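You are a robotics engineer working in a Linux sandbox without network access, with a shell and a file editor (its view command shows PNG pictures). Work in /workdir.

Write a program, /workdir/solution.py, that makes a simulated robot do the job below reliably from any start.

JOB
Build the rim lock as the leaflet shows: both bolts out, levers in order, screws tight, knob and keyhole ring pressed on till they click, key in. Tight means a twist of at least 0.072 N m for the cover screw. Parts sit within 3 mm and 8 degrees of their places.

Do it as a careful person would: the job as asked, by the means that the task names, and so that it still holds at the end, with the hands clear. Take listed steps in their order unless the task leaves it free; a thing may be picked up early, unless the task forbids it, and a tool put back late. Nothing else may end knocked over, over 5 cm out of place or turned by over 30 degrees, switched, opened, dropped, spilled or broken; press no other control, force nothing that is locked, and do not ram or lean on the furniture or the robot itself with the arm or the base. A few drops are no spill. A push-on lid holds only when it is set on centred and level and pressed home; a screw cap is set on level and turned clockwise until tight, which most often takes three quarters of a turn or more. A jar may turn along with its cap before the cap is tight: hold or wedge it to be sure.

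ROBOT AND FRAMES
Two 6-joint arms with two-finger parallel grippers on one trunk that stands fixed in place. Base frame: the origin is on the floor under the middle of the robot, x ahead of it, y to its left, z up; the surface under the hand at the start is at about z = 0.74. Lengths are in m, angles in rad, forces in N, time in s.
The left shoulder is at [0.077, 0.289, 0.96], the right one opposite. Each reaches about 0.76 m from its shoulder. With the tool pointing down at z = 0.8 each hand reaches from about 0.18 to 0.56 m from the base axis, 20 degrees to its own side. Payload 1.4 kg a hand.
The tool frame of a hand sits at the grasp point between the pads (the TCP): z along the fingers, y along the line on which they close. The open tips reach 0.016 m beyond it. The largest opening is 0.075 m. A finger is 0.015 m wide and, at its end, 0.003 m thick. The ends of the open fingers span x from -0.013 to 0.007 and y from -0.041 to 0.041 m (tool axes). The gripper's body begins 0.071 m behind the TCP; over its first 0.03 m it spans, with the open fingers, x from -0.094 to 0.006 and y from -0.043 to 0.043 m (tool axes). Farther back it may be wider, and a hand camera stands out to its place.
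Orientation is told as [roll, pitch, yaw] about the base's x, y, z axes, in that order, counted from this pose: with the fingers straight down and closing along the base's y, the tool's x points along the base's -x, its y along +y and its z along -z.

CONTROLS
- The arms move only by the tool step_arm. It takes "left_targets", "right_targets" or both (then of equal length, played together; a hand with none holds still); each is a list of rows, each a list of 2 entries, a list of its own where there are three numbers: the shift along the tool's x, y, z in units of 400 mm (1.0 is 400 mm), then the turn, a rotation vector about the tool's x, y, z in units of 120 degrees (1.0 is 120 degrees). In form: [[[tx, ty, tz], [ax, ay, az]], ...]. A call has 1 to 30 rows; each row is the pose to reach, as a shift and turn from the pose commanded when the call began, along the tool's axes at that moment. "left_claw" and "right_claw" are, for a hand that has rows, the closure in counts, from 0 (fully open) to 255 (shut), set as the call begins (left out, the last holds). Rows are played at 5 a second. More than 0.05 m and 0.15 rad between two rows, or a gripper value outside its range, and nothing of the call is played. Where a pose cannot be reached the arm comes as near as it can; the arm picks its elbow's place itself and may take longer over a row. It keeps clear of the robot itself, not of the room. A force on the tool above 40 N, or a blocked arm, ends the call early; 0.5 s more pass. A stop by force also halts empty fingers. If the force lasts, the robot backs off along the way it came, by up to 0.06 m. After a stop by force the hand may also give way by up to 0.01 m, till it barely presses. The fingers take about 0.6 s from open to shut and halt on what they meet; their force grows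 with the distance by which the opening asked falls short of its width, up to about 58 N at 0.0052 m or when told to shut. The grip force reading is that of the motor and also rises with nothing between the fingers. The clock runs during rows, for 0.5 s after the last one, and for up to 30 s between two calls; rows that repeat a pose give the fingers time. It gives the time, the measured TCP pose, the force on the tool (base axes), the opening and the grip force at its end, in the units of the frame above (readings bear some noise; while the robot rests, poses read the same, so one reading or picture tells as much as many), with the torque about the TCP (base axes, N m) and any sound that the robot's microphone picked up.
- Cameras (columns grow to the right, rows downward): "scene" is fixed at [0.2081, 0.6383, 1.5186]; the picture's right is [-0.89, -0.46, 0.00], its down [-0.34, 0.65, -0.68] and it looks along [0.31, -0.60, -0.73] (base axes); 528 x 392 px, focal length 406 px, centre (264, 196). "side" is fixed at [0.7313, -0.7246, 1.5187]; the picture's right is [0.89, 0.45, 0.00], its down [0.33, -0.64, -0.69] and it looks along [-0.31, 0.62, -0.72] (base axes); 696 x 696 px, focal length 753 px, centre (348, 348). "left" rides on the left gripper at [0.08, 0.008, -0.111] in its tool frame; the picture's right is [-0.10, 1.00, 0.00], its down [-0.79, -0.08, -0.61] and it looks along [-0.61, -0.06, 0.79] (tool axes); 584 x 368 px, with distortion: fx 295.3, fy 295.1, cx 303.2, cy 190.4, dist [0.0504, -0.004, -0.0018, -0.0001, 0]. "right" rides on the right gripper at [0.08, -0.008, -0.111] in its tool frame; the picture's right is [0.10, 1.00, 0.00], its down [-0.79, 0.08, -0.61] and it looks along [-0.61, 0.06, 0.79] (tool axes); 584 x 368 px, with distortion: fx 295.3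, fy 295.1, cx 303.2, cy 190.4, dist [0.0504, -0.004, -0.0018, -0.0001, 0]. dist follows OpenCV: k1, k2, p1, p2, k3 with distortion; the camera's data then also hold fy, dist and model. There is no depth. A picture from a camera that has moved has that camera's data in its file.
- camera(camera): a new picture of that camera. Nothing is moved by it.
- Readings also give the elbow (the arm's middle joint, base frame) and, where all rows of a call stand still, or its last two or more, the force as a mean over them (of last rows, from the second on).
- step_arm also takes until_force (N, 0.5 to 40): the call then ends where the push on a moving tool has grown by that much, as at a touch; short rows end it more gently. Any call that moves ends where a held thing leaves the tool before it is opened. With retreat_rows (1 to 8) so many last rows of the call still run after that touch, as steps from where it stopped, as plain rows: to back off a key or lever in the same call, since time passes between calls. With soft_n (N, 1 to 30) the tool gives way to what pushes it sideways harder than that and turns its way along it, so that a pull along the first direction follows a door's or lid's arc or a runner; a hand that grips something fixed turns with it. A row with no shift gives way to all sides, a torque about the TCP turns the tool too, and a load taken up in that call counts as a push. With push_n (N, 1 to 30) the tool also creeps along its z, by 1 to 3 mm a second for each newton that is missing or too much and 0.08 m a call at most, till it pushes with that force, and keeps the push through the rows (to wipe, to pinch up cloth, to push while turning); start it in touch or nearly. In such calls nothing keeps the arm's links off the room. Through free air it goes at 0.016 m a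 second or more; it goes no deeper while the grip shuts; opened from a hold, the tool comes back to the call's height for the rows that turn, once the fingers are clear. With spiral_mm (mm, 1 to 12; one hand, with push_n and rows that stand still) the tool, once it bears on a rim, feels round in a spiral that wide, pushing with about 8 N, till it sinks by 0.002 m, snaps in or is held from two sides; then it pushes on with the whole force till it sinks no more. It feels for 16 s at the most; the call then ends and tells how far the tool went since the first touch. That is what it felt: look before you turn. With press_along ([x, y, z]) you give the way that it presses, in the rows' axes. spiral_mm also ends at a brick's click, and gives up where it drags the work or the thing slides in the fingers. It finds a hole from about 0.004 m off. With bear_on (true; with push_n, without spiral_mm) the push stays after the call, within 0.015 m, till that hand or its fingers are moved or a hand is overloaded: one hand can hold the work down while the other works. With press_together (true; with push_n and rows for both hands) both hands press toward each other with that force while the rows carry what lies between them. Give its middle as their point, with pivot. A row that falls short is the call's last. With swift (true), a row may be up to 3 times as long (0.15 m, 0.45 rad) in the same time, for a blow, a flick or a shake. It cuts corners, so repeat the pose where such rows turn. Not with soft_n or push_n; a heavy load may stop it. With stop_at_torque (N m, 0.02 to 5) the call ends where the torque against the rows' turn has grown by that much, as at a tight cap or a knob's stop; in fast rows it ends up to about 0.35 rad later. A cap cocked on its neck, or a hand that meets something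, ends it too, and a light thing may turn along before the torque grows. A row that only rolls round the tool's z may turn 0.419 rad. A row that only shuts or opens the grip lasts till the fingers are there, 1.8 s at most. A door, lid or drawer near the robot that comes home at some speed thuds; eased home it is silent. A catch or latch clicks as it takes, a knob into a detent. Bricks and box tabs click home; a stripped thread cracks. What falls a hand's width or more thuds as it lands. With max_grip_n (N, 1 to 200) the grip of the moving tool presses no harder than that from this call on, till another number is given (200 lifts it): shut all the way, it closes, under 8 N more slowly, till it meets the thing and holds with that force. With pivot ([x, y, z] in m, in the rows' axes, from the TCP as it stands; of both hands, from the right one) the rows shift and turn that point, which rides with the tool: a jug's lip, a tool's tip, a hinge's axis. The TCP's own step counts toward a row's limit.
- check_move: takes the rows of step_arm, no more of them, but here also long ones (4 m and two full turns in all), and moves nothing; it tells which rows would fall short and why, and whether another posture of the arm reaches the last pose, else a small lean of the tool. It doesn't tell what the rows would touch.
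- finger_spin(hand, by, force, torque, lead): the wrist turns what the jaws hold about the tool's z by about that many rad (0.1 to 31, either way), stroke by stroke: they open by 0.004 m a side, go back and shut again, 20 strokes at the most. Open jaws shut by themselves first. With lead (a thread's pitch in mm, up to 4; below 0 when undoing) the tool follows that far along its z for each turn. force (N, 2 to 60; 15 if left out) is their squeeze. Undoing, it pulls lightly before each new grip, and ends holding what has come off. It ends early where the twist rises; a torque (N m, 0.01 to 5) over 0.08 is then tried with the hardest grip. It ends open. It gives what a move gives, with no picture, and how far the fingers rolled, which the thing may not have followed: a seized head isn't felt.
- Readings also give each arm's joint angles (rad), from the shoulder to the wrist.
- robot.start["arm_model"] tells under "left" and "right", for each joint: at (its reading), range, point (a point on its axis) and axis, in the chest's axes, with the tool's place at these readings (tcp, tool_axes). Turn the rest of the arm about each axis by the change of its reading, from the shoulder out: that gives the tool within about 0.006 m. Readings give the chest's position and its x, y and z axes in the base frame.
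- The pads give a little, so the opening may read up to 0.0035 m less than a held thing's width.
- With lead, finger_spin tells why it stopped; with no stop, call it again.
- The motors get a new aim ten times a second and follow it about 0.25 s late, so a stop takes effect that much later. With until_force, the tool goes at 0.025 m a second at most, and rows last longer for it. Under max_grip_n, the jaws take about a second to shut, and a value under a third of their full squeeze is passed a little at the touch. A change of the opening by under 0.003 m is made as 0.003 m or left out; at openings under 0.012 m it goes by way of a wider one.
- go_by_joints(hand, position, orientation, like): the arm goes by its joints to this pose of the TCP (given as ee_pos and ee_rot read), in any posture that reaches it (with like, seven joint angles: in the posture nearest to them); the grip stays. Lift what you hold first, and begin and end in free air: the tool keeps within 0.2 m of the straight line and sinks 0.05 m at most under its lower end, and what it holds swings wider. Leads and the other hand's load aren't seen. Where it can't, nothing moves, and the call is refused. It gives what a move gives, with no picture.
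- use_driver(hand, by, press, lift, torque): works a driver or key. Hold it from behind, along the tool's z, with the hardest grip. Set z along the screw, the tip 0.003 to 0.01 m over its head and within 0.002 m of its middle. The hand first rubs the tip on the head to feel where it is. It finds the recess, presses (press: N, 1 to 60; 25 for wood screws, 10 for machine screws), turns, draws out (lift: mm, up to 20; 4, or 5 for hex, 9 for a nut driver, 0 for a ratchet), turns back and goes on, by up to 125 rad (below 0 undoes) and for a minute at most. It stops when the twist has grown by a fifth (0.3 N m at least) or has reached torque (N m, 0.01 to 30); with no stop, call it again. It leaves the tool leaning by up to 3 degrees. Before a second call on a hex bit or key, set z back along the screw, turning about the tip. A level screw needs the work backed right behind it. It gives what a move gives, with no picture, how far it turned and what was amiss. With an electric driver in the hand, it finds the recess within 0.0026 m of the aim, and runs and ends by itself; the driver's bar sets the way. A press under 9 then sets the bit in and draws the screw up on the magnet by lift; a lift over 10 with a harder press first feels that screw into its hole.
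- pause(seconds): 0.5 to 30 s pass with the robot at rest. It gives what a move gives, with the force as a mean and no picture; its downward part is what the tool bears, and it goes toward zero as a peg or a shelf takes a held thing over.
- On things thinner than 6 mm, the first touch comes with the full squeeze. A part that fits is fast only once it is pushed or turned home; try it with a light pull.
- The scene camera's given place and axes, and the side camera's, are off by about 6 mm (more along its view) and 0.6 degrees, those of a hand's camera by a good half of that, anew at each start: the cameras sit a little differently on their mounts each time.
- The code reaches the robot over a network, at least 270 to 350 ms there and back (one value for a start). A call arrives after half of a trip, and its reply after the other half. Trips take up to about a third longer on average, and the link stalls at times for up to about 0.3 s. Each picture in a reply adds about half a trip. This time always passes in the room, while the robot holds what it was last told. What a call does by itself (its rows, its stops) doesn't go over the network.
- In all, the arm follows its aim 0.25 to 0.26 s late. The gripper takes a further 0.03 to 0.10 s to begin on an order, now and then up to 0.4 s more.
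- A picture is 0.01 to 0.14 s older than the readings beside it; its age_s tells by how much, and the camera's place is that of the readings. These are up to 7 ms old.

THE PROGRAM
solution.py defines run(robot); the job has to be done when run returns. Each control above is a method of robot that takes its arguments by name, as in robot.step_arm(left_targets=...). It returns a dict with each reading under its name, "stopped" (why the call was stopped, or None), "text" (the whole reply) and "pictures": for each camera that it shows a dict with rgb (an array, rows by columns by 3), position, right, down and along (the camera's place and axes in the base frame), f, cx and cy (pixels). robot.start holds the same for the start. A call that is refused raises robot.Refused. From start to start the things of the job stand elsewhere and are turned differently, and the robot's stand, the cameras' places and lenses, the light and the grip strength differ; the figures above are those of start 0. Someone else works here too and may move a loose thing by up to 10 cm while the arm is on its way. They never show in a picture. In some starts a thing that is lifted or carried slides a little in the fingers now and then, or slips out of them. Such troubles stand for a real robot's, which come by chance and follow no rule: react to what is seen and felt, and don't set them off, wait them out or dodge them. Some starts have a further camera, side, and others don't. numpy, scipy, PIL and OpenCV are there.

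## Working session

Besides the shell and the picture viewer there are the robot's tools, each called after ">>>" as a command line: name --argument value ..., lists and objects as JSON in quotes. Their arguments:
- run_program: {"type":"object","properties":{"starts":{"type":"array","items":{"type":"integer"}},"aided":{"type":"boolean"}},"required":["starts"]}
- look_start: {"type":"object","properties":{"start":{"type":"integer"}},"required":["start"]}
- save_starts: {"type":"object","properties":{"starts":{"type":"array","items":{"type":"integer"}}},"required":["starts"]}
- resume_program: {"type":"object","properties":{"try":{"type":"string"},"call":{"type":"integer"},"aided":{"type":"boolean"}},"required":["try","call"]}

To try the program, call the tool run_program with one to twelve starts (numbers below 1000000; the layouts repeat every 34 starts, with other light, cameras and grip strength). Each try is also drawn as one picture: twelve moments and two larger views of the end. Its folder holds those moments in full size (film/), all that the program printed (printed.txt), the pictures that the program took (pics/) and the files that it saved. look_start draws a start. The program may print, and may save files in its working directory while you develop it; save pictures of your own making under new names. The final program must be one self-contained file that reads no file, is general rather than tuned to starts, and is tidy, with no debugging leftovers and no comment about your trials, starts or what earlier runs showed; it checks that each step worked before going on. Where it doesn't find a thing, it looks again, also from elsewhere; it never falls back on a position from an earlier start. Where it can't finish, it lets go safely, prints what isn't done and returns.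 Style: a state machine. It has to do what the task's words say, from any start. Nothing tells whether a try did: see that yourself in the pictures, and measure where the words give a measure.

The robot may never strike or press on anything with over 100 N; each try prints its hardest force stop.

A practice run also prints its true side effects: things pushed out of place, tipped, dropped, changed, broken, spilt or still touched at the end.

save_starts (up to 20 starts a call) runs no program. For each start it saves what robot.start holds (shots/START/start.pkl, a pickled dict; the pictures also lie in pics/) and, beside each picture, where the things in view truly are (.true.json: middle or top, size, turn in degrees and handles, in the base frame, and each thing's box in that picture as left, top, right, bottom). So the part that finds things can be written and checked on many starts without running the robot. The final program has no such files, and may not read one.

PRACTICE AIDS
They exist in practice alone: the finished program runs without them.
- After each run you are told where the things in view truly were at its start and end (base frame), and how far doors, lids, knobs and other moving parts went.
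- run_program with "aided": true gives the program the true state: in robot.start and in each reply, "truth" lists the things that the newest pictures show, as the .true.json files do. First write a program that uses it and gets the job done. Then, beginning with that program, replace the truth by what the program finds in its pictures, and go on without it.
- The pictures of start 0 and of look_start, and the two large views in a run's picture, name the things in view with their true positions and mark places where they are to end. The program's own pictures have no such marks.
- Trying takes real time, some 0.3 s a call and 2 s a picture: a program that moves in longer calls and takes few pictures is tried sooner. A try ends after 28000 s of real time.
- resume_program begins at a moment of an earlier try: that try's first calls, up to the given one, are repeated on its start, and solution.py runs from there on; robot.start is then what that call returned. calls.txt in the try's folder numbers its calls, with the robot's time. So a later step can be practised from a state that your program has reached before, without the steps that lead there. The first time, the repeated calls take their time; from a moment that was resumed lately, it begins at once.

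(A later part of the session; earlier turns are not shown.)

```bash
cd /workdir && cat src/k_hold.py src/l_job.py
```

```text
# ---------------------------------------------------------------- a part in a hand

def clipped(vector, length):
    return vector * min(1.0, length / (np.linalg.norm(vector) + 1e-9))


def track(match, guess, frame, doubt, *searches):
    """Score and pose of a thing that most likely lies at the guess, but may have moved within some ranges."""
    spreads = (1.5, 1, 0.7, 0.7)
    near = match.refine(guess, frame, doubt, spreads)
    best = match.score(near), near
    bar = 1.15 * best[0] + 0.03
    for ranges in searches:
        far = match.refine(match.search(guess, frame, *ranges), frame, 3 * doubt, spreads)
        if (score := match.score(far)) > bar:
            best, bar = (score, far), score
    return best


class Hold:
    """A part between the fingers of one hand."""
    PRELOAD = 5.0
    SPOTS = np.dstack(np.meshgrid(steps(4, 0.25), steps(4, 0.25)))
    BELIEF = 1 / (1 + (SPOTS ** 2).sum(-1) / 3) ** 2

    def __init__(self, bench, arm, part, grip, where):
        """Shuts the fingers on a part that is at `where`."""
        self.bench, self.arm, self.part, self.grip = bench, arm, part, grip
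        off = inv(arm.tool) @ where @ grip.tool
        self.in_hand = pose(off[:3, 3] * (1, 0, 1), rot(rotvec(off[:3, :3]) * Y)) @ inv(grip.tool)
        arm.set_opening(0)

    @property
    def where(self):
        return self.arm.tool @ self.in_hand

    @property
    def firm(self):
        return max(self.grip.width - 4.5, 0.6) < self.arm.opening < self.grip.width + 2

    def tool_for(self, where):
        return where @ inv(self.in_hand)

    def inspect(self, view, cue):
        """Measures how the part sits in the fingers."""
        tool, where = self.arm.tool, self.where
        up = (where[:3, :3] @ self.part.home[2, :3]) if self.grip.final else Z
        frame = pose(apply(tool, Z * 10), np.c_[unit(np.cross(tool[:3, 1], up)), tool[:3, 1],
                                                unit(np.cross(np.cross(tool[:3, 1], up), tool[:3, 1]))])
        match = Match([view], self.part.shape, self.bench.others(self.part), cue)
        score, where = track(match, where, frame, sigmas((0.7, 0.4, 0.6), (0.7, 1.5, 1.5)),
                             (steps(6, 1), steps(1, 1), steps(6, 2), [0], steps(12, 2), steps(2, 2)),
                             (steps(2, 1), steps(1, 1), steps(2, 2), [0], steps(6, 2), steps(20, 1)))
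        self.in_hand = inv(tool) @ where
        self.arm.load = apply(self.in_hand, self.part.shape.skin[::len(self.part.shape.skin) // 200 + 1])
        self.part.where = None
        return score

    def bring(self, where, within):
        self.arm.settle(self.tool_for(where), within, apply(self.in_hand, self.part.tip))

    def offset(self, goal):
        return apply(self.where, self.part.tip) - apply(goal, self.part.tip)

    def sink(self, goal, slack):
        """Lets the part down by stages, with a light load, and tells whether it got down to the goal."""
        arm, tip = self.arm, apply(self.in_hand, self.part.tip)
        height, before = self.offset(goal)[2], np.inf
        while height > 0.3 and before - height > 1.2:
            arm.play(glide(arm.aim, shifted(arm.aim, arm.plumb() * (slack - arm.strain(tip)[2] - min(height + 2, self.PRELOAD))), 3.0))
            height, before = self.offset(goal)[2], height
        return height < 1.3

    def feel_in(self, goal, taps=16):
        """Sinks the part to the goal. Where it lands on a rim, it taps about for the way in."""
        arm, tip = self.arm, apply(self.in_hand, self.part.tip)
        slack, belief = arm.strain(tip)[2], self.BELIEF.copy()
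        seated = self.sink(goal, slack)
        for _ in range(taps):
            if seated:
                break
            landed = self.offset(goal)
            belief *= 1 - 0.8 * np.exp(-((self.SPOTS - landed[:2]) ** 2).sum(-1) / 0.6)
            spot = self.SPOTS.reshape(-1, 2)[ndimage.gaussian_filter(belief, 1.5).argmax()]
            arm.hop(np.r_[clipped(spot - landed[:2], 2.5), 0], self.PRELOAD + 4)
            seated = self.offset(goal)[2] < max(landed[2] - 1.5, 1.3) and self.sink(goal, slack)
        return seated

    def let_go(self, way):
        """Opens the fingers as far as there is room, and takes them away."""
        arm = self.arm
        self.part.where = self.where
        openings = np.minimum(self.grip.width + np.arange(RELEASE, 12, 1.5), WIDEST)
        room = gaps(hand_at(arm.tool[None], openings), self.bench.others(self.part)).min(1)
        arm.set_opening(openings[np.argmax(np.minimum(room, (openings - self.grip.width) / 2))])
        arm.unload()
        arm.move(shifted(arm.tool, way), 8.0)


# ---------------------------------------------------------------- the job

class Job:
    """The state machine. Each state is a method that returns the next one, or None at the end."""

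    def __init__(self, robot):
        self.bench = Bench([Arm(robot, side) for side in ("right", "left")])
        self.part = self.plan = self.hold = None

    def survey(self):
        for arm in self.bench.arms:
            arm.park()
        self.bench.survey()
        return self.next_part

    def next_part(self):
        self.part = next((part for part in self.bench.parts if not part.fitted), None)
        return self.choose if self.part else self.finish

    def choose(self):
        self.plan = Planner(self.bench, self.part).best()
        return self.pick

    def confirm(self, view):
        part = self.part
        match = Match([view], part.shape, self.bench.others(part), part.cue)
        yaws = [0] if part.is_round(part.where) else steps(9, 3)
        score, part.where = track(match, part.at_rest(part.where), pose(part.middle), sigmas((1.5, 1.5, 0.5), (0.3, 0.3, 3)),
                                  (steps(7, 1), steps(7, 1), [0], [0], [0], yaws))
        return score

    def pick(self):
        arm, part, grip = self.bench.use(self.plan.arm), self.part, self.plan.grip
        way = way_in(part.where @ grip.tool)
        arm.set_opening(grip.width + SLACK + 6)
        arm.travel(shifted(part.where @ grip.tool, 45 * way))
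        self.confirm(arm.look())
        arm.set_opening(grip.width + SLACK)
        arm.settle(shifted(part.where @ grip.tool, 16 * way), 1.5)
        self.confirm(arm.look())
        tool = part.where @ grip.tool
        arm.settle(tool, 0.8)
        if hand_at(tool, grip.width)[:, 2].min() < TABLE + 1:
            arm.nudge(np.r_[0, 0, -2, 0, 0, 0], Z * 16)
        self.hold = Hold(self.bench, arm, part, grip, part.where)
        if not self.hold.firm:
            raise Setback(f"the fingers missed the {part.name}")
        self.hold.inspect(arm.look(), part.cue)
        arm.move(shifted(arm.tool, 45 * Z), 8.0)
        arm.weigh()
        self.hold.inspect(arm.look(), part.cue)
        return self.fit if self.plan.stop is None else self.hand_over if self.plan.taker else self.set_down

    def set_down(self):
        hold, stop = self.hold, self.plan.stop
        hold.arm.travel(hold.tool_for(shifted(stop, 35 * Z)))
        hold.inspect(hold.arm.look(), self.part.cue)
        hold.bring(shifted(stop, 6 * Z), 2.0)
        hold.sink(stop, hold.arm.strain(apply(hold.in_hand, self.part.tip))[2])
        hold.let_go(40 * way_in(hold.arm.tool))
        self.hold = None
        self.part.where = self.part.at_rest(self.part.where)
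        self.confirm(hold.arm.look())
        return self.choose

    def hand_over(self):
        giving, taker, grip, part = self.hold, self.plan.taker, self.plan.taker_grip, self.part
        giver = giving.arm
        giver.travel(giving.tool_for(self.plan.stop))
        giving.inspect(giver.look(), part.cue)
        taker.set_opening(grip.width + SLACK)
        where = giving.where
        taker.travel(where @ grip.tool @ pose(-45 * Z))
        fingers = [(shape, giver.tool @ place) for shape, place in hand_shapes(giver.opening)]
        for back in (18, 0):
            match = Match([taker.look()], part.shape, fingers, part.cue)
            frame = pose(apply(where, part.shape.centre), taker.tool[:3, :3])
            _, where = track(match, where, frame, sigmas(1.2, 1), (steps(5, 1), steps(5, 1), [0], [0], [0], steps(3, 3)))
            taker.settle(where @ grip.tool @ pose(-back * Z), 1.0)
        self.hold = Hold(self.bench, taker, part, grip, where)
        giving.let_go(-45 * giver.tool[:3, 2])
        giver.park()
        self.hold.inspect(taker.look(), part.cue)
        return self.fit

    def fit(self):
        hold, part, bench = self.hold, self.part, self.bench
        arm, home = hold.arm, bench.case.where @ part.home
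        arm.travel(hold.tool_for(shifted(home, Z * (part.entry + 18))))
        for _ in range(3):
            view = arm.look()
            hold.inspect(view, "shade")
            home = bench.sight_lock(view, part, hold.where) @ part.home
            hold.bring(shifted(home, Z * (part.entry + 5)), 1.5)
            arm.hop(Z * 0, 4)
            view = arm.look()
            hold.inspect(view, "shade")
            home = bench.sight_lock(view, part, hold.where) @ part.home
            arm.hop(Z * (part.entry + 3) - hold.offset(home), 4)
            if hold.feel_in(shifted(home, Z * part.drop)):
                break
            arm.move(hold.tool_for(shifted(home, Z * (part.entry + 12))), 8.0)
        else:
            raise Setback(f"the {part.name} would not go in")
        if part.finish == "press":
            return self.press_home
        hold.let_go(Z * (part.entry + 22))
        self.hold = None
        part.where = bench.case.where @ part.home
        return self.screw_down if part.finish else self.check

    def press_home(self):
        hold, part = self.hold, self.part
        arm, home = hold.arm, self.bench.case.where @ part.home
        before = arm.tool
        for force in (10, 20, 30):
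            try:
                arm.play([arm.aim] * 10, push_n=force, press_along=list(arm.aim[:3, :3].T @ -arm.plumb()))
            except Setback:
                pass
            say("press", force, f1(hold.offset(home)), arm.reply["text"])
        hold.let_go(Z * (part.entry + 22))
        self.hold = None
        part.where = home
        return self.check

    def screw_down(self):
        part, bench = self.part, self.bench
        where = shifted(bench.case.where @ part.home, Z * 8)
        tools = np.array([pose(apply(where, Z * 30), turn(Z, yaw) @ HAND_DOWN) for yaw in range(0, 360, 10)])
        arm = bench.use(max(bench.arms, key=lambda arm: (arm.leeway(tools) > 2).sum() + arm.leeway(tools).max() / 100))
        tool = tools[np.nanargmin(np.abs(arm.rough_joints(tools)[:, 5]))]
        arm.set_opening(18)
        arm.travel(shifted(tool, 25 * Z))
        for _ in range(5):
            arm.settle(pose(apply(where, Z * 45), tool[:3, :3]), 1.5)
            view = arm.look()
            home = bench.sight_lock(view, part, where) @ part.home
            match = Match([view], SCREW, bench.others(part))
            _, where = track(match, pose((*home[:2, 3], where[2, 3])), home, sigmas((0.4, 0.4, 2), (3, 3, 0.1)), ([0], [0], steps(8, 1), [0], [0], [0]))
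            say("screw stands", f1((where - home)[:3, 3]))
            if _ > 0.2 and where[2, 3] - home[2, 3] < 0.5 and "twist" in arm.reply["text"]:
                break
            arm.settle(pose(apply(where, Z * (17.8 - 3.0 + 16)), tool[:3, :3]), 0.6)
            arm.look()
            arm.take(arm.robot.finger_spin(hand=arm.side, by=31, force=15, torque=0.12, lead=0.8))
            text = arm.reply["text"]
            say("spun; tip at", f1(apply(arm.tool, 16 * Z) - home[:3, 3]), "opening", arm.opening, np.degrees(arm.linkage.joints(arm.reading)).round())
            arm.aim, arm.aim_known = arm.reading, False
            arm.look()
            arm.move(shifted(arm.tool, 15 * Z))
            if "twist" in text or "torque" in text.replace("ft_torque", ""):
                break
        arm.travel(shifted(tool, 25 * Z))
        self.plan.arm, self.plan.taker = arm, None
        return self.check

    def check(self):
        arm, part = self.plan.taker or self.plan.arm, self.part
        view = arm.look()
        match = Match([view], part.shape, self.bench.others(part), part.cue)
        home = self.bench.sight_lock(view, part, part.where) @ part.home
        track(match, home, pose(apply(home, part.shape.centre)), sigmas((1, 1, 0.5), (1, 1, 2)),
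              (steps(6, 1), steps(6, 1), [0], [0], [0], steps(9, 3)))
        part.fitted = True
        return self.next_part

    def finish(self):
        for arm in self.bench.arms:
            arm.park()
```

```bash
cd /workdir && cat src/c_shapes.py src/d_view.py src/d_wfit.py src/e_find.py
```

```text
# ---------------------------------------------------------------- the things on the bench
# The case's frame has its origin on the table, x toward the bolts and y toward the keyhole.

PIVOT, HUB, KEYHOLE, RING_SEAT = (-18, 12), (-44, -18), (8, 33), (8, 37)
SCREW_HOLES, DOWELS = ((-60, 30), (58, 43)), ((-26, 46), (-66, -46))
LATCH_LINE, FLOOR, RIM, LID = -38, 12, 31, 34
WIDEST = 75.0
LEAFLET_FOOT, LEAFLET_SLOPE = 550, 0.55    # it leans back, and stands no nearer than that
# Sections through a finger, in the tool's frame: z, x from, x to, y from, y to.
FINGER = np.array([(16, -6.8, 5.1, 0, 2.8), (-11.6, -27.1, 6.3, 0, 6.7), (-50, -63.5, 6.3, 3, 22.5),
                   (-66, -63.5, 6.3, 3, 22.5)])


def case_shape():
    wall = (arc(73, 54, 2, 0, 90) + arc(-73, 54, 2, 90, 180) + arc(-73, -54, 2, 180, 270) + arc(73, -54, 2, 270, 360)
            + [(75, -48.9), (71, -48.9), (71, -52), (-71, -52), (-71, 52), (71, 52), (71, 24.9), (75, 24.9)])
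    solids = [Prism(rect(-100, 100, -75, 75, 5), 0, 8), box(-89, -77, -20, 20, 8, 16),
              Prism(rect(-75, 75, -56, 56, 2), 8, FLOOR), Prism(wall, FLOOR, RIM), box(71, 75, -27.1, -0.9, FLOOR, RIM),
              post(*PIVOT, 2.7, FLOOR, 30.5, chamfer=0.6), post(-35.6, -48, 2, FLOOR, 26),
              post(*KEYHOLE, 6, FLOOR, 17, bore=3.9), post(*HUB, 12, FLOOR, 16, bore=10)]
    solids += [post(*xy, 5.9, FLOOR, RIM, bore=2.7) for xy in SCREW_HOLES]
    solids += [post(*xy, 2.4, FLOOR, 35.2, chamfer=0.6) for xy in DOWELS]
    for s in (1, -1):
        solids += [box(x, x + 24, *sorted((s * 57.4, s * 70.2)), 8, 16) for x in (-64, 40)]
        solids += [box(26, 50, *sorted((LATCH_LINE + s * 6.8, LATCH_LINE + s * 10)), FLOOR, 19.5),
                   box(20, 26, *sorted((LATCH_LINE + s * 5.4, LATCH_LINE + s * 10)), FLOOR, 27)]
    return Shape(*solids)


def cover_shape():
    keyhole = arc(*KEYHOLE, 3.95, 127, 413) + [(10.4, 45.6), (5.6, 45.6)]
    holes = [arc(*xy, 3.1) for xy in SCREW_HOLES + DOWELS] + [keyhole, arc(*HUB, 6.25)]
    return Shape(Prism(rect(-75, 75, -56, 56, 2), 0, 3, holes), post(*HUB, 11.9, 3, 14.5, bore=6.25),
                 Prism(arc(*RING_SEAT, 11.9), 3, 7.2, [keyhole]))


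def lever_shape():
    outline = (arc(0, 0, 9.5, 98, 262) + [(32.5, -14)] + arc(61, -11, 3, 270, 360) + arc(61, 11, 3, 0, 90)
               + [(33.5, 14), (30, 10.2), (26.5, 9.2), (23, 10.2), (20.3, 12.3)])
    return Shape(Prism(outline, 0, 3, [arc(0, 0, 3.35), rect(34.3, 41.8, -5.6, 5.6), rect(48.3, 56, -5.6, 5.6)]))


def key_shape():
    a = np.linspace(0, 2 * np.pi, 76)
    return Shape(post(0, 0, 3, 0, 63), box(-1.5, 1.5, 0, 11, 5.7, 17.7),
                 Wire(np.c_[14.2 * np.sin(a), 0 * a, 73.5 - 9.7 * np.cos(a)], 1.8))


def knob_shape():
    a = np.radians(np.linspace(-90, 90, 25))
    return Shape(post(0, 0, 11.2, 0, 30), Lathe(np.c_[24.4 * np.cos(a), 32.3 + 16 * np.sin(a)]))


def finger_solids(side, gap=0.0):
    """One finger with its pad at y = gap."""
    corners = [[(x, side * (gap + y), z) for x in (x0, x1) for y in (y0, y1)] for z, x0, x1, y0, y1 in FINGER]
    return [Hull(a + b) for a, b in zip(corners, corners[1:])]


CASE, COVER, LEVER, KEY, KNOB = case_shape(), cover_shape(), lever_shape(), key_shape(), knob_shape()
RACK = Shape(box(-18, 72, -145, 145, 0, 6), box(14.8, 19.2, -140, 140, 6, 14), box(55, 59.5, -140, 140, 6, 14))
STAND = Shape(box(-60, 20, -22, 22, 0, 18), box(20, 100.5, -22, 22, 0, 11))
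DEADBOLT = Shape(Prism(rect(-9.5, 70.5, -10, 10), 0, 3, [arc(0, 0, 3.6, 90, 270) + arc(13.5, 0, 3.6, -90, 90)]),
                 box(70.5, 106.6, -12, 12, 0, 16), box(49.8, 53.8, -2, 2, 3, 19))
LATCH = Shape(box(0, 5.2, -5, 5, 0, 15.5), box(5.2, 110.5, -5, 5, 0, 3.5),
              Prism([(110.5, -10), (132.4, -10), (144.5, 6), (144.5, 10), (110.5, 10)], 0, 16))
FOLLOWER = Shape(post(0, 0, 8.9, 0, 18, bore=7), Prism(arc(0, 0, 8), 0, 18, [rect(-4.5, 4.5, -4.5, 4.5)]),
                 box(8, 31, -3.5, 3.5, 7, 12))
SPRING = Shape(post(0, 0, 5.6, -13.5, 13.5, bore=3.9))
SCREW = Shape(post(0, 0, 2.45, 0, 14), post(0, 0, 4.4, 14, 17.8, chamfer=0.6))
SPINDLE = Shape(box(-4, 4, -4, 4, 0, 34), post(0, 0, 3.85, 34, 54, chamfer=1))
ROSE = Shape(Lathe([(12.45, 0), (23, 0), (23, 2.2), (20.9, 4.9), (17, 7.2), (12.45, 7.6)]))
RING = Shape(post(0, 0, 16, 0, 9, bore=12.7))
FINGERS = {side: Shape(*finger_solids(side)) for side in (1, -1)}
OPEN_JAWS = Shape(*finger_solids(1, WIDEST / 2), *finger_solids(-1, WIDEST / 2))
PALM = Shape(box(-94, 9, -46, 46, -100, -50))
# ---------------------------------------------------------------- pictures and edge fitting

def sample(image, uv):
    """Bilinear samples of an image at an array of pixel positions."""
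    count = uv[..., 0].size
    grid = np.zeros((count // 1024 + 1, 1024, 2), np.float32)
    grid.reshape(-1, 2)[:count] = uv.reshape(-1, 2)
    values = cv2.remap(image, grid, None, cv2.INTER_LINEAR, borderMode=cv2.BORDER_REPLICATE)
    return values.reshape(-1, *image.shape[2:])[:count].reshape(uv.shape[:-1] + image.shape[2:])


class View:
    """One picture of a hand camera, with the camera's pose and the hand's own shapes in its frame."""
    COLOURS = np.array([[0.3, 0.55, 0.15], [0.6, -0.6, 0.0], [0.4, 0.4, -0.8]], np.float32)

    def __init__(self, picture, camera=None):
        self.picture, self.rgb = picture, picture["rgb"]
        self.focal = np.array([picture["f"], picture["fy"]])
        self.middle = np.array([picture["cx"], picture["cy"]]) - 0.5
        self.distortion = np.array(picture["dist"])
        self.camera = camera
        self.hand = []
        self._slopes = {}
        self.materials = None

    @property
    def eye(self):
        return self.camera[:3, 3]

    def project(self, points):
        """Pixel positions; points out of sight land far outside the picture."""
        local = (points - self.eye) @ self.camera[:3, :3]
        xy = local[..., :2] / np.maximum(local[..., 2:], 1e-3)
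        xy = np.clip(xy, -2, 2)
        x, y = xy[..., 0], xy[..., 1]
        k1, k2, p1, p2 = self.distortion[:4]
        r = x * x + y * y
        skew = np.stack([2 * p1 * x * y + p2 * (r + 2 * x * x), p1 * (r + 2 * y * y) + 2 * p2 * x * y], -1)
        return (xy * (1 + k1 * r + k2 * r * r)[..., None] + skew) * self.focal + self.middle

    def rays(self, uv):
        """Directions, in the camera's axes, of some pixels."""
        xy = cv2.undistortPoints(((uv - self.middle) / self.focal)[:, None], np.eye(3), self.distortion)
        return np.c_[xy[:, 0], np.ones(len(uv))]

    def shows(self, uv, margin=3):
        return ((uv > margin) & (uv < np.array(self.rgb.shape[1::-1]) - 1 - margin)).all(-1)

    def tints(self, blur):
        """Log of brightness, of green over red and of blue over green at each pixel."""
        r, g, b = np.moveaxis(np.log(cv2.GaussianBlur(self.rgb.astype(np.float32), (0, 0), blur) + 8), -1, 0)
        return np.dstack([(r + g + b) / 3, g - r, b - g])

    def slopes(self, cue, coarse):
        """Gradients as a tensor per pixel, scaled so that the picture's grain is about 1.

        The cue "shade" takes brightness and colour, "tint" only the table's green, which
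        passes over the highlights on steel.
        """
        if (cue, coarse) not in self._slopes:
            if cue == "shade":
                image = cv2.GaussianBlur(self.rgb.astype(np.float32), (0, 0), 0.7) @ self.COLOURS.T
                least = 0.004 * cv2.GaussianBlur(image[..., 0], (0, 0), 4)[..., None] + 0.1
            else:
                image, least = self.tints(0.9)[..., 1:] * np.float32([1, 0]), 0.002
            gx, gy = (cv2.Scharr(image, cv2.CV_32F, *d) / 32 for d in ((1, 0), (0, 1)))
            scale = np.hypot(1.5 * np.median(np.abs(gx[:150:2, ::2]), axis=(0, 1)), least).astype(np.float32) * 1.7
            gx, gy = gx / scale, gy / scale
            tensor = np.dstack([(gx * gx).sum(2), (gx * gy).sum(2), (gy * gy).sum(2)])
            if coarse:
                tensor = cv2.GaussianBlur(tensor / (1 + (tensor[..., :1] + tensor[..., 2:]) / 30), (0, 0), 1.0)
            self._slopes[cue, coarse] = tensor
        return self._slopes[cue, coarse]

    def contrast(self, uv, normals, cue, coarse=False):
        """Strength of the edge that runs across each normal, less that of one along it."""
        xx, xy, yy = np.moveaxis(sample(self.slopes(cue, coarse), uv), -1, 0)
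        u, v = np.moveaxis(normals.astype(np.float32), -1, 0)
        across = np.maximum(xx * (u * u) + xy * (2 * u * v) + yy * (v * v), 0)
        return np.maximum(np.sqrt(across) - np.sqrt(np.maximum(xx + yy - across, 0)), 0)

    def hand_shapes(self):
        return [(shape, self.camera @ where) for shape, where in self.hand]

    def sees(self, points, things=()):
        """Tells which points lie in the picture, hidden neither by the hand nor by the things."""
        seen = self.shows(self.project(points))
        for shape, where in [*self.hand_shapes(), *things]:
            back = inv(where)
            seen[seen] = ~shape.hides(apply(back, points[seen]), apply(back, self.eye))
        return seen

    def visible_edges(self, shape, where, others=(), most=10000):
        """Points and tangents, in the shape's frame, of its edges that this picture shows."""
        rows = shape.edges(apply(inv(where), self.eye))
        rows = rows[::len(rows) // most + 1]
        probes = apply(where, rows[:, :3] + 0.5 * rows[:, 6:])
        rows = rows[self.sees(probes, [(shape, where), *others]) & (probes[:, 2] > TABLE - 3)]
        return rows[:, :3], rows[:, 3:6]

    def outline(self, points, tangents):
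        """Pixel positions, unit normals and lengths in pixels of edge pieces."""
        uv = self.project(points)
        along = self.project(points + tangents) - uv
        return uv, unit(along[..., ::-1] * (1, -1)), np.linalg.norm(along, axis=-1)

    def edge_offsets(self, uv, normals, spread, cue):
        """How far along each normal the picture's nearest edge lies, and how far to trust it."""
        steps = np.arange(-np.ceil(2.5 * spread + 1), np.ceil(2.5 * spread + 1) + 0.1, 0.5)
        across = normals[:, None]
        line, along = uv[:, None] + across * steps[:, None], across[..., ::-1] * (1, -1)
        profile = sum(self.contrast(line + s * along, across, cue) for s in (-1, 0, 1)) / 3
        before, here, after = profile[:, :-4], profile[:, 2:-2], profile[:, 4:]
        peak = (here >= profile[:, 1:-3]) & (here > profile[:, 3:-1]) & (here > np.maximum(before, after))
        offsets = steps[2:-2] + 0.5 * (after - before) / np.maximum(2 * here - before - after, 1e-6)
        votes = peak * np.sqrt(here) * here ** 2 / (here ** 2 + 6) * np.exp(-0.5 * (offsets / spread) ** 2)
        return (votes * np.where(peak, offsets, 0)).sum(1) / (votes.sum(1) + 1e-9), votes.sum(1) / (votes.sum(1) + 0.7)



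def twist_about(frame, twist):
    """The motion, in the base frame, of a twist given in the axes of `frame`."""
    return frame @ pose(twist[:3], rot(twist[3:])) @ inv(frame)


def pixel_motion(view, points, frame):
    """How the points' pixels move with each of the six parts of a twist."""
    axes = frame[:3, :3].T
    moves = [*axes, *np.cross(axes[:, None], points - frame[:3, 3])]
    uv = view.project(points)
    return np.stack([(view.project(points + 1e-3 * move) - uv) * 1e3 for move in moves], -1)


class Match:
    """Lays a shape's edges over those in some pictures."""

    def __init__(self, views, shape, others=(), cue="shade"):
        self.views, self.shape, self.others, self.cue = views, shape, others, cue
        self.covariance = None

    def _edges(self, where, most):
        """For each picture, up to `most` of the visible edge pieces in the shape's own frame."""
        for view in self.views:
            points, tangents = view.visible_edges(self.shape, where, self.others, most)
            if len(points) > 5:
                yield view, points, tangents

    def search(self, guess, frame, *ranges):
        """The best of the poses on a grid of twists (six ranges, in mm and degrees) about `frame`."""
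        twists = np.array(list(itertools.product(*ranges))) * sigmas(1, 1)
        total = -1e-4 * np.linalg.norm(twists, axis=1)
        for view, points, tangents in self._edges(guess, 500):
            points, tangents = apply(guess, points), tangents @ guess[:3, :3].T
            uv, normals, lengths = view.outline(points, tangents)
            motion = pixel_motion(view, points, frame).reshape(-1, 6)
            for chunk in np.array_split(np.arange(len(twists)), len(twists) // 2000 + 1):
                moved = uv + (twists[chunk] @ motion.T).reshape(len(chunk), -1, 2)
                contrast = view.contrast(moved, normals, self.cue, coarse=True)
                total[chunk] += (contrast / (contrast + 2)) @ np.minimum(lengths, 1.5)
        return twist_about(frame, twists[total.argmax()]) @ guess

    def refine(self, guess, frame, doubt, spreads=(2.5, 1.5, 1, 0.7, 0.7)):
        """Least-squares pose near the guess; `doubt` holds the guess's spread in the axes of `frame`."""
        twist, where = np.zeros(6), guess
        for step, spread in enumerate(spreads):
            if step in (0, len(spreads) - 2):
                edges = list(self._edges(where, 2500))
            normal, pull = np.diag(doubt ** -2.0), -twist / doubt ** 2
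            for view, points, tangents in edges:
                points = apply(where, points)
                uv, normals, lengths = view.outline(points, tangents @ where[:3, :3].T)
                offsets, trust = view.edge_offsets(uv, normals, spread, self.cue)
                rows = np.einsum("nik,ni->nk", pixel_motion(view, points, frame), normals)
                weights = trust * np.minimum(lengths, 1.5) / (2 + spread ** 2)
                normal += (rows.T * weights) @ rows
                pull += rows.T @ (weights * offsets)
            twist += np.linalg.solve(normal, pull * (1.5 if step < len(spreads) - 1 else 1))
            where = twist_about(frame, twist) @ guess
        axes = np.kron(np.eye(2), frame[:3, :3])
        self.covariance = axes @ np.linalg.inv(normal) @ axes.T
        return where

    def score(self, where):
        """The share, from 0 to 1, of the shape's visible edges that the pictures bear out."""
        found, expected = 0.0, 15.0
        for view, points, tangents in self._edges(where, 1500):
            uv, normals, lengths = view.outline(apply(where, points), tangents @ where[:3, :3].T)
            found += view.edge_offsets(uv, normals, 0.7, self.cue)[1] @ np.minimum(lengths, 1.5)
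            expected += np.minimum(lengths, 1.5).sum()
        return found / expected


# ---------------------------------------------------------------- finding things by their colours

def ramp(values, low, high):
    return np.clip((values - low) / (high - low), 0, 1)


def silhouette(view, things, grow):
    """Marks the pixels that some things may cover."""
    mask = np.zeros(view.rgb.shape[:2], np.uint8)
    for shape, where in things:
        for corners in shape.corners:
            points = apply(where, corners)
            points = points[(points - view.eye) @ view.camera[:3, 2] > 10]
            if len(points) > 2:
                cv2.fillConvexPoly(mask, cv2.convexHull(np.rint(view.project(points)).astype(np.int32)), 1)
    return cv2.dilate(mask, np.ones((2 * grow + 1,) * 2, np.uint8)) > 0


def materials(view):
    """How much each pixel looks like each material, from 0 to 255, judged against the table near it."""
    tints = view.tints(0.8)
    light, green, blue = np.moveaxis(tints, -1, 0)
    free = ~silhouette(view, view.hand_shapes(), 4)
    teal = free & (green > 0.1) & (green < 0.45) & (blue < 0.7 * green + 0.02) & (blue > -0.15)
    usual = np.median(tints[teal], axis=0) if teal.sum() > 500 else np.array([4.9, 0.2, 0.0])
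    plain = free & (np.abs(green - usual[1]) < 0.09) & (np.abs(blue - usual[2]) < 0.06)
    bright = (light > usual[0] + 0.3) & (green > -0.03) & (blue > -0.15)
    broad = cv2.morphologyEx((bright | ~free).astype(np.uint8), cv2.MORPH_OPEN, np.ones((61, 61), np.uint8)) > 0
    sunlit = free & bright & (broad | (green > 0.06))
    weights = ((plain & (light > usual[0] - 0.25)) | sunlit).astype(np.float32)[..., None]
    sums = cv2.GaussianBlur(np.dstack([tints * weights, weights]), (0, 0), 14)
    light, green, blue = np.moveaxis(tints - (sums[..., :3] + 0.01 * usual) / (sums[..., 3:] + 0.01), -1, 0)
    warm = ramp(-green - blue, 0.22, 0.42) * ramp(-blue, 0.02, 0.1)
    dark = ramp(-light, -0.3, -0.1) * ramp(blue - green, 0.1, 0.2) * (1 - warm)
    foreign = np.maximum(ramp(-green, 0.04, 0.11), ramp(np.abs(blue), 0.1, 0.2))
    shares = {"free": free, "table": 1 - foreign, "warm": warm, "dark": dark, "steel": foreign * (1 - warm),
              "white": ramp(light, 0.05, 0.25) * foreign * ramp(blue, -0.22, -0.12),
              "yellow": ramp(-blue, 0.3, 0.5) * ramp(-green, 0.1, 0.2), "red": ramp(blue - green, 0.5, 0.8),
              "green": ramp(green - blue, 0.25, 0.5), "blue": ramp(blue, 0.2, 0.35)}
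    return {name: (share * 255).astype(np.uint8) for name, share in shares.items()}


class Chart:
    """What some pictures show of a level plane, seen from above."""
    CELL = 2.0
    LOW, HIGH = np.array([150.0, -600.0]), np.array([830.0, 600.0])

    def __init__(self, views, height, known=()):
        eyes = np.array([view.eye[:2] for view in views])
        self.low = np.maximum(self.LOW, eyes.min(0) - 420)
        axes = [np.arange(a, b, self.CELL) for a, b in zip(self.low, np.minimum(self.HIGH, eyes.max(0) + 420))]
        self.cells = np.dstack([*np.meshgrid(*axes, indexing="ij"), np.full([len(a) for a in axes], height)])
        self.layers = []
        for view in views:
            view.materials = view.materials or materials(view)
            uv = view.project(self.cells).astype(np.float32)
            clear = ((view.materials["free"] > 0) & ~silhouette(view, known, 2)).astype(np.float32)
            sight = self.cells - view.eye
            sharpness = (np.abs(sight[..., 2]) * 250 / (sight ** 2).sum(2)) ** 4
            self.layers.append((view, uv, cv2.remap(clear, uv, None, cv2.INTER_LINEAR) * sharpness.astype(np.float32)))

    def of(self, material):
        """From -1 to 1 how much each cell looks like the material; slightly below 0 where it was not seen."""
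        votes = sum(weight * (cv2.remap(view.materials[material], uv, None, cv2.INTER_LINEAR) / np.float32(127.5) - 1)
                    for view, uv, weight in self.layers)
        return (votes - 0.0006) / (sum(weight for _, _, weight in self.layers) + 0.003)


def stencils(shape, rest, yaws):
    """For each yaw, weights over the shape's footprint and over a band round it."""
    points = apply(rest, shape.origin + (np.argwhere(shape.voxels) + 0.5) * shape.VOXEL)[:, :2]
    half = int(np.linalg.norm(points, axis=1).max() / Chart.CELL) + 10
    fine = np.zeros((4 * (2 * half + 1),) * 2, np.uint8)
    fine[tuple((4 * (points / Chart.CELL + half + 0.5)).astype(int).T)] = 1
    fine = cv2.morphologyEx(fine, cv2.MORPH_CLOSE, np.ones((3, 3), np.uint8))
    away = ndimage.distance_transform_edt(1 - fine) * Chart.CELL / 4
    masks = np.dstack([fine, (away > 2 + shape.radius / 60) & (away < 7 + shape.radius / 20)]).astype(np.float32)
    masks = cv2.resize(masks, None, fx=0.25, fy=0.25, interpolation=cv2.INTER_AREA)
    for yaw in yaws:
        turned = cv2.warpAffine(masks, cv2.getRotationMatrix2D((half, half), yaw, 1), masks.shape[:2])
        yield np.moveaxis(turned / turned.sum((0, 1)), -1, 0)


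def likely_places(part, rest, views, known, count):
    """The places at which the colours best suit the part, as (suitability, frame on the table)."""
    mark = part.mark or part.shape
    chart = Chart(views, TABLE + apply(rest, mark.centre)[2], known)
    inside = chart.of(part.colour)
    around = chart.of(part.ground) if part.ground else -inside
    yaws = [0.0] if part.is_round(rest) else np.arange(0, 360, np.clip(600 / mark.radius, 4, 20))
    fits = np.array([cv2.filter2D(inside, -1, inner, borderType=cv2.BORDER_CONSTANT)
                     + cv2.filter2D(around, -1, outer, borderType=cv2.BORDER_CONSTANT)
                     for inner, outer in stencils(mark, rest, yaws)]) / 2
    best = fits.max(0)
    peaks = np.argwhere((best == ndimage.maximum_filter(best, int(mark.radius / 5) + 5)) & (best > 0.3))
    peaks = sorted(map(tuple, peaks), key=lambda cell: -best[cell])[:count]
    return [(best[i, j], flat(*chart.cells[i, j, :2], TABLE, yaws[fits[:, i, j].argmax()])) for i, j in peaks]


def best_views(views, shape, where, known, count):
    """The pictures that show most of a shape, and show it largest."""
    points = apply(where, shape.skin[::len(shape.skin) // 40 + 1])
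    worth = [view.sees(points, known).mean() ** 2 * view.eye[2] / np.linalg.norm(view.eye - points.mean(0)) ** 2
             for view in views]
    return [views[k] for k in np.argsort(worth)[::-1][:count] if worth[k] > 0.3 * max(worth)]


def fit_lying(part, guess, views, known, shift, yaw):
    """Fits a part that lies within about that many mm and degrees of the guess."""
    match = Match(views, part.shape, known, part.cue)
    frame = pose(apply(guess, part.shape.centre))
    stride = max(1.0, shift / 6)
    yaws = [0] if part.is_round(guess) else steps(yaw, min(5.0, 150 * stride / part.shape.radius))
    guess = match.search(guess, frame, steps(shift, stride), steps(shift, stride), [0], [0], [0], yaws)
    if part.rock:
        for scale in (1, 0.5):
            rock = steps(part.rock * scale, 4 * scale)
            guess = match.search(guess, frame, *[steps(6 * scale, 3 * scale)] * 2, rock, rock, rock, steps(2, 2) * scale)
    found = match.refine(guess, frame, part.looseness + sigmas((0, 0, 0.8), 0))
    return match.score(found), found


def colour_match(part, where, views, known):
    """From 0 to 1, how much of the part shows its colour."""
    points = (part.mark or part.shape).skin
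    points = apply(where, points[::len(points) // 150 + 1])
    values = [sample(view.materials[part.colour], view.project(points))[view.sees(points, known)] for view in views]
    return np.concatenate([[0.0], *values]).mean() / 255


def search(part, rest, views, known, count=4):
    """Sightings of a part as (likelihood, pose), the best first."""
    sightings = []
    for suitability, place in likely_places(part, rest, views, known, count):
        chosen = best_views(views, part.shape, place @ rest, known, 3)
        for flip in (0,) if part.is_round(rest) else (0, 180):
            middle = pose(apply(rest, (part.mark or part.shape).centre) * (1, 1, 0))
            guess = place @ middle @ flat(0, 0, 0, flip) @ inv(middle) @ rest
            score, found = fit_lying(part, guess, chosen, known, 4 + part.shape.radius / 30, 6 + 400 / part.shape.radius)
            sightings.append((score * suitability, found, score, suitability))
    return sorted(sightings, key=lambda s: -s[0])
```

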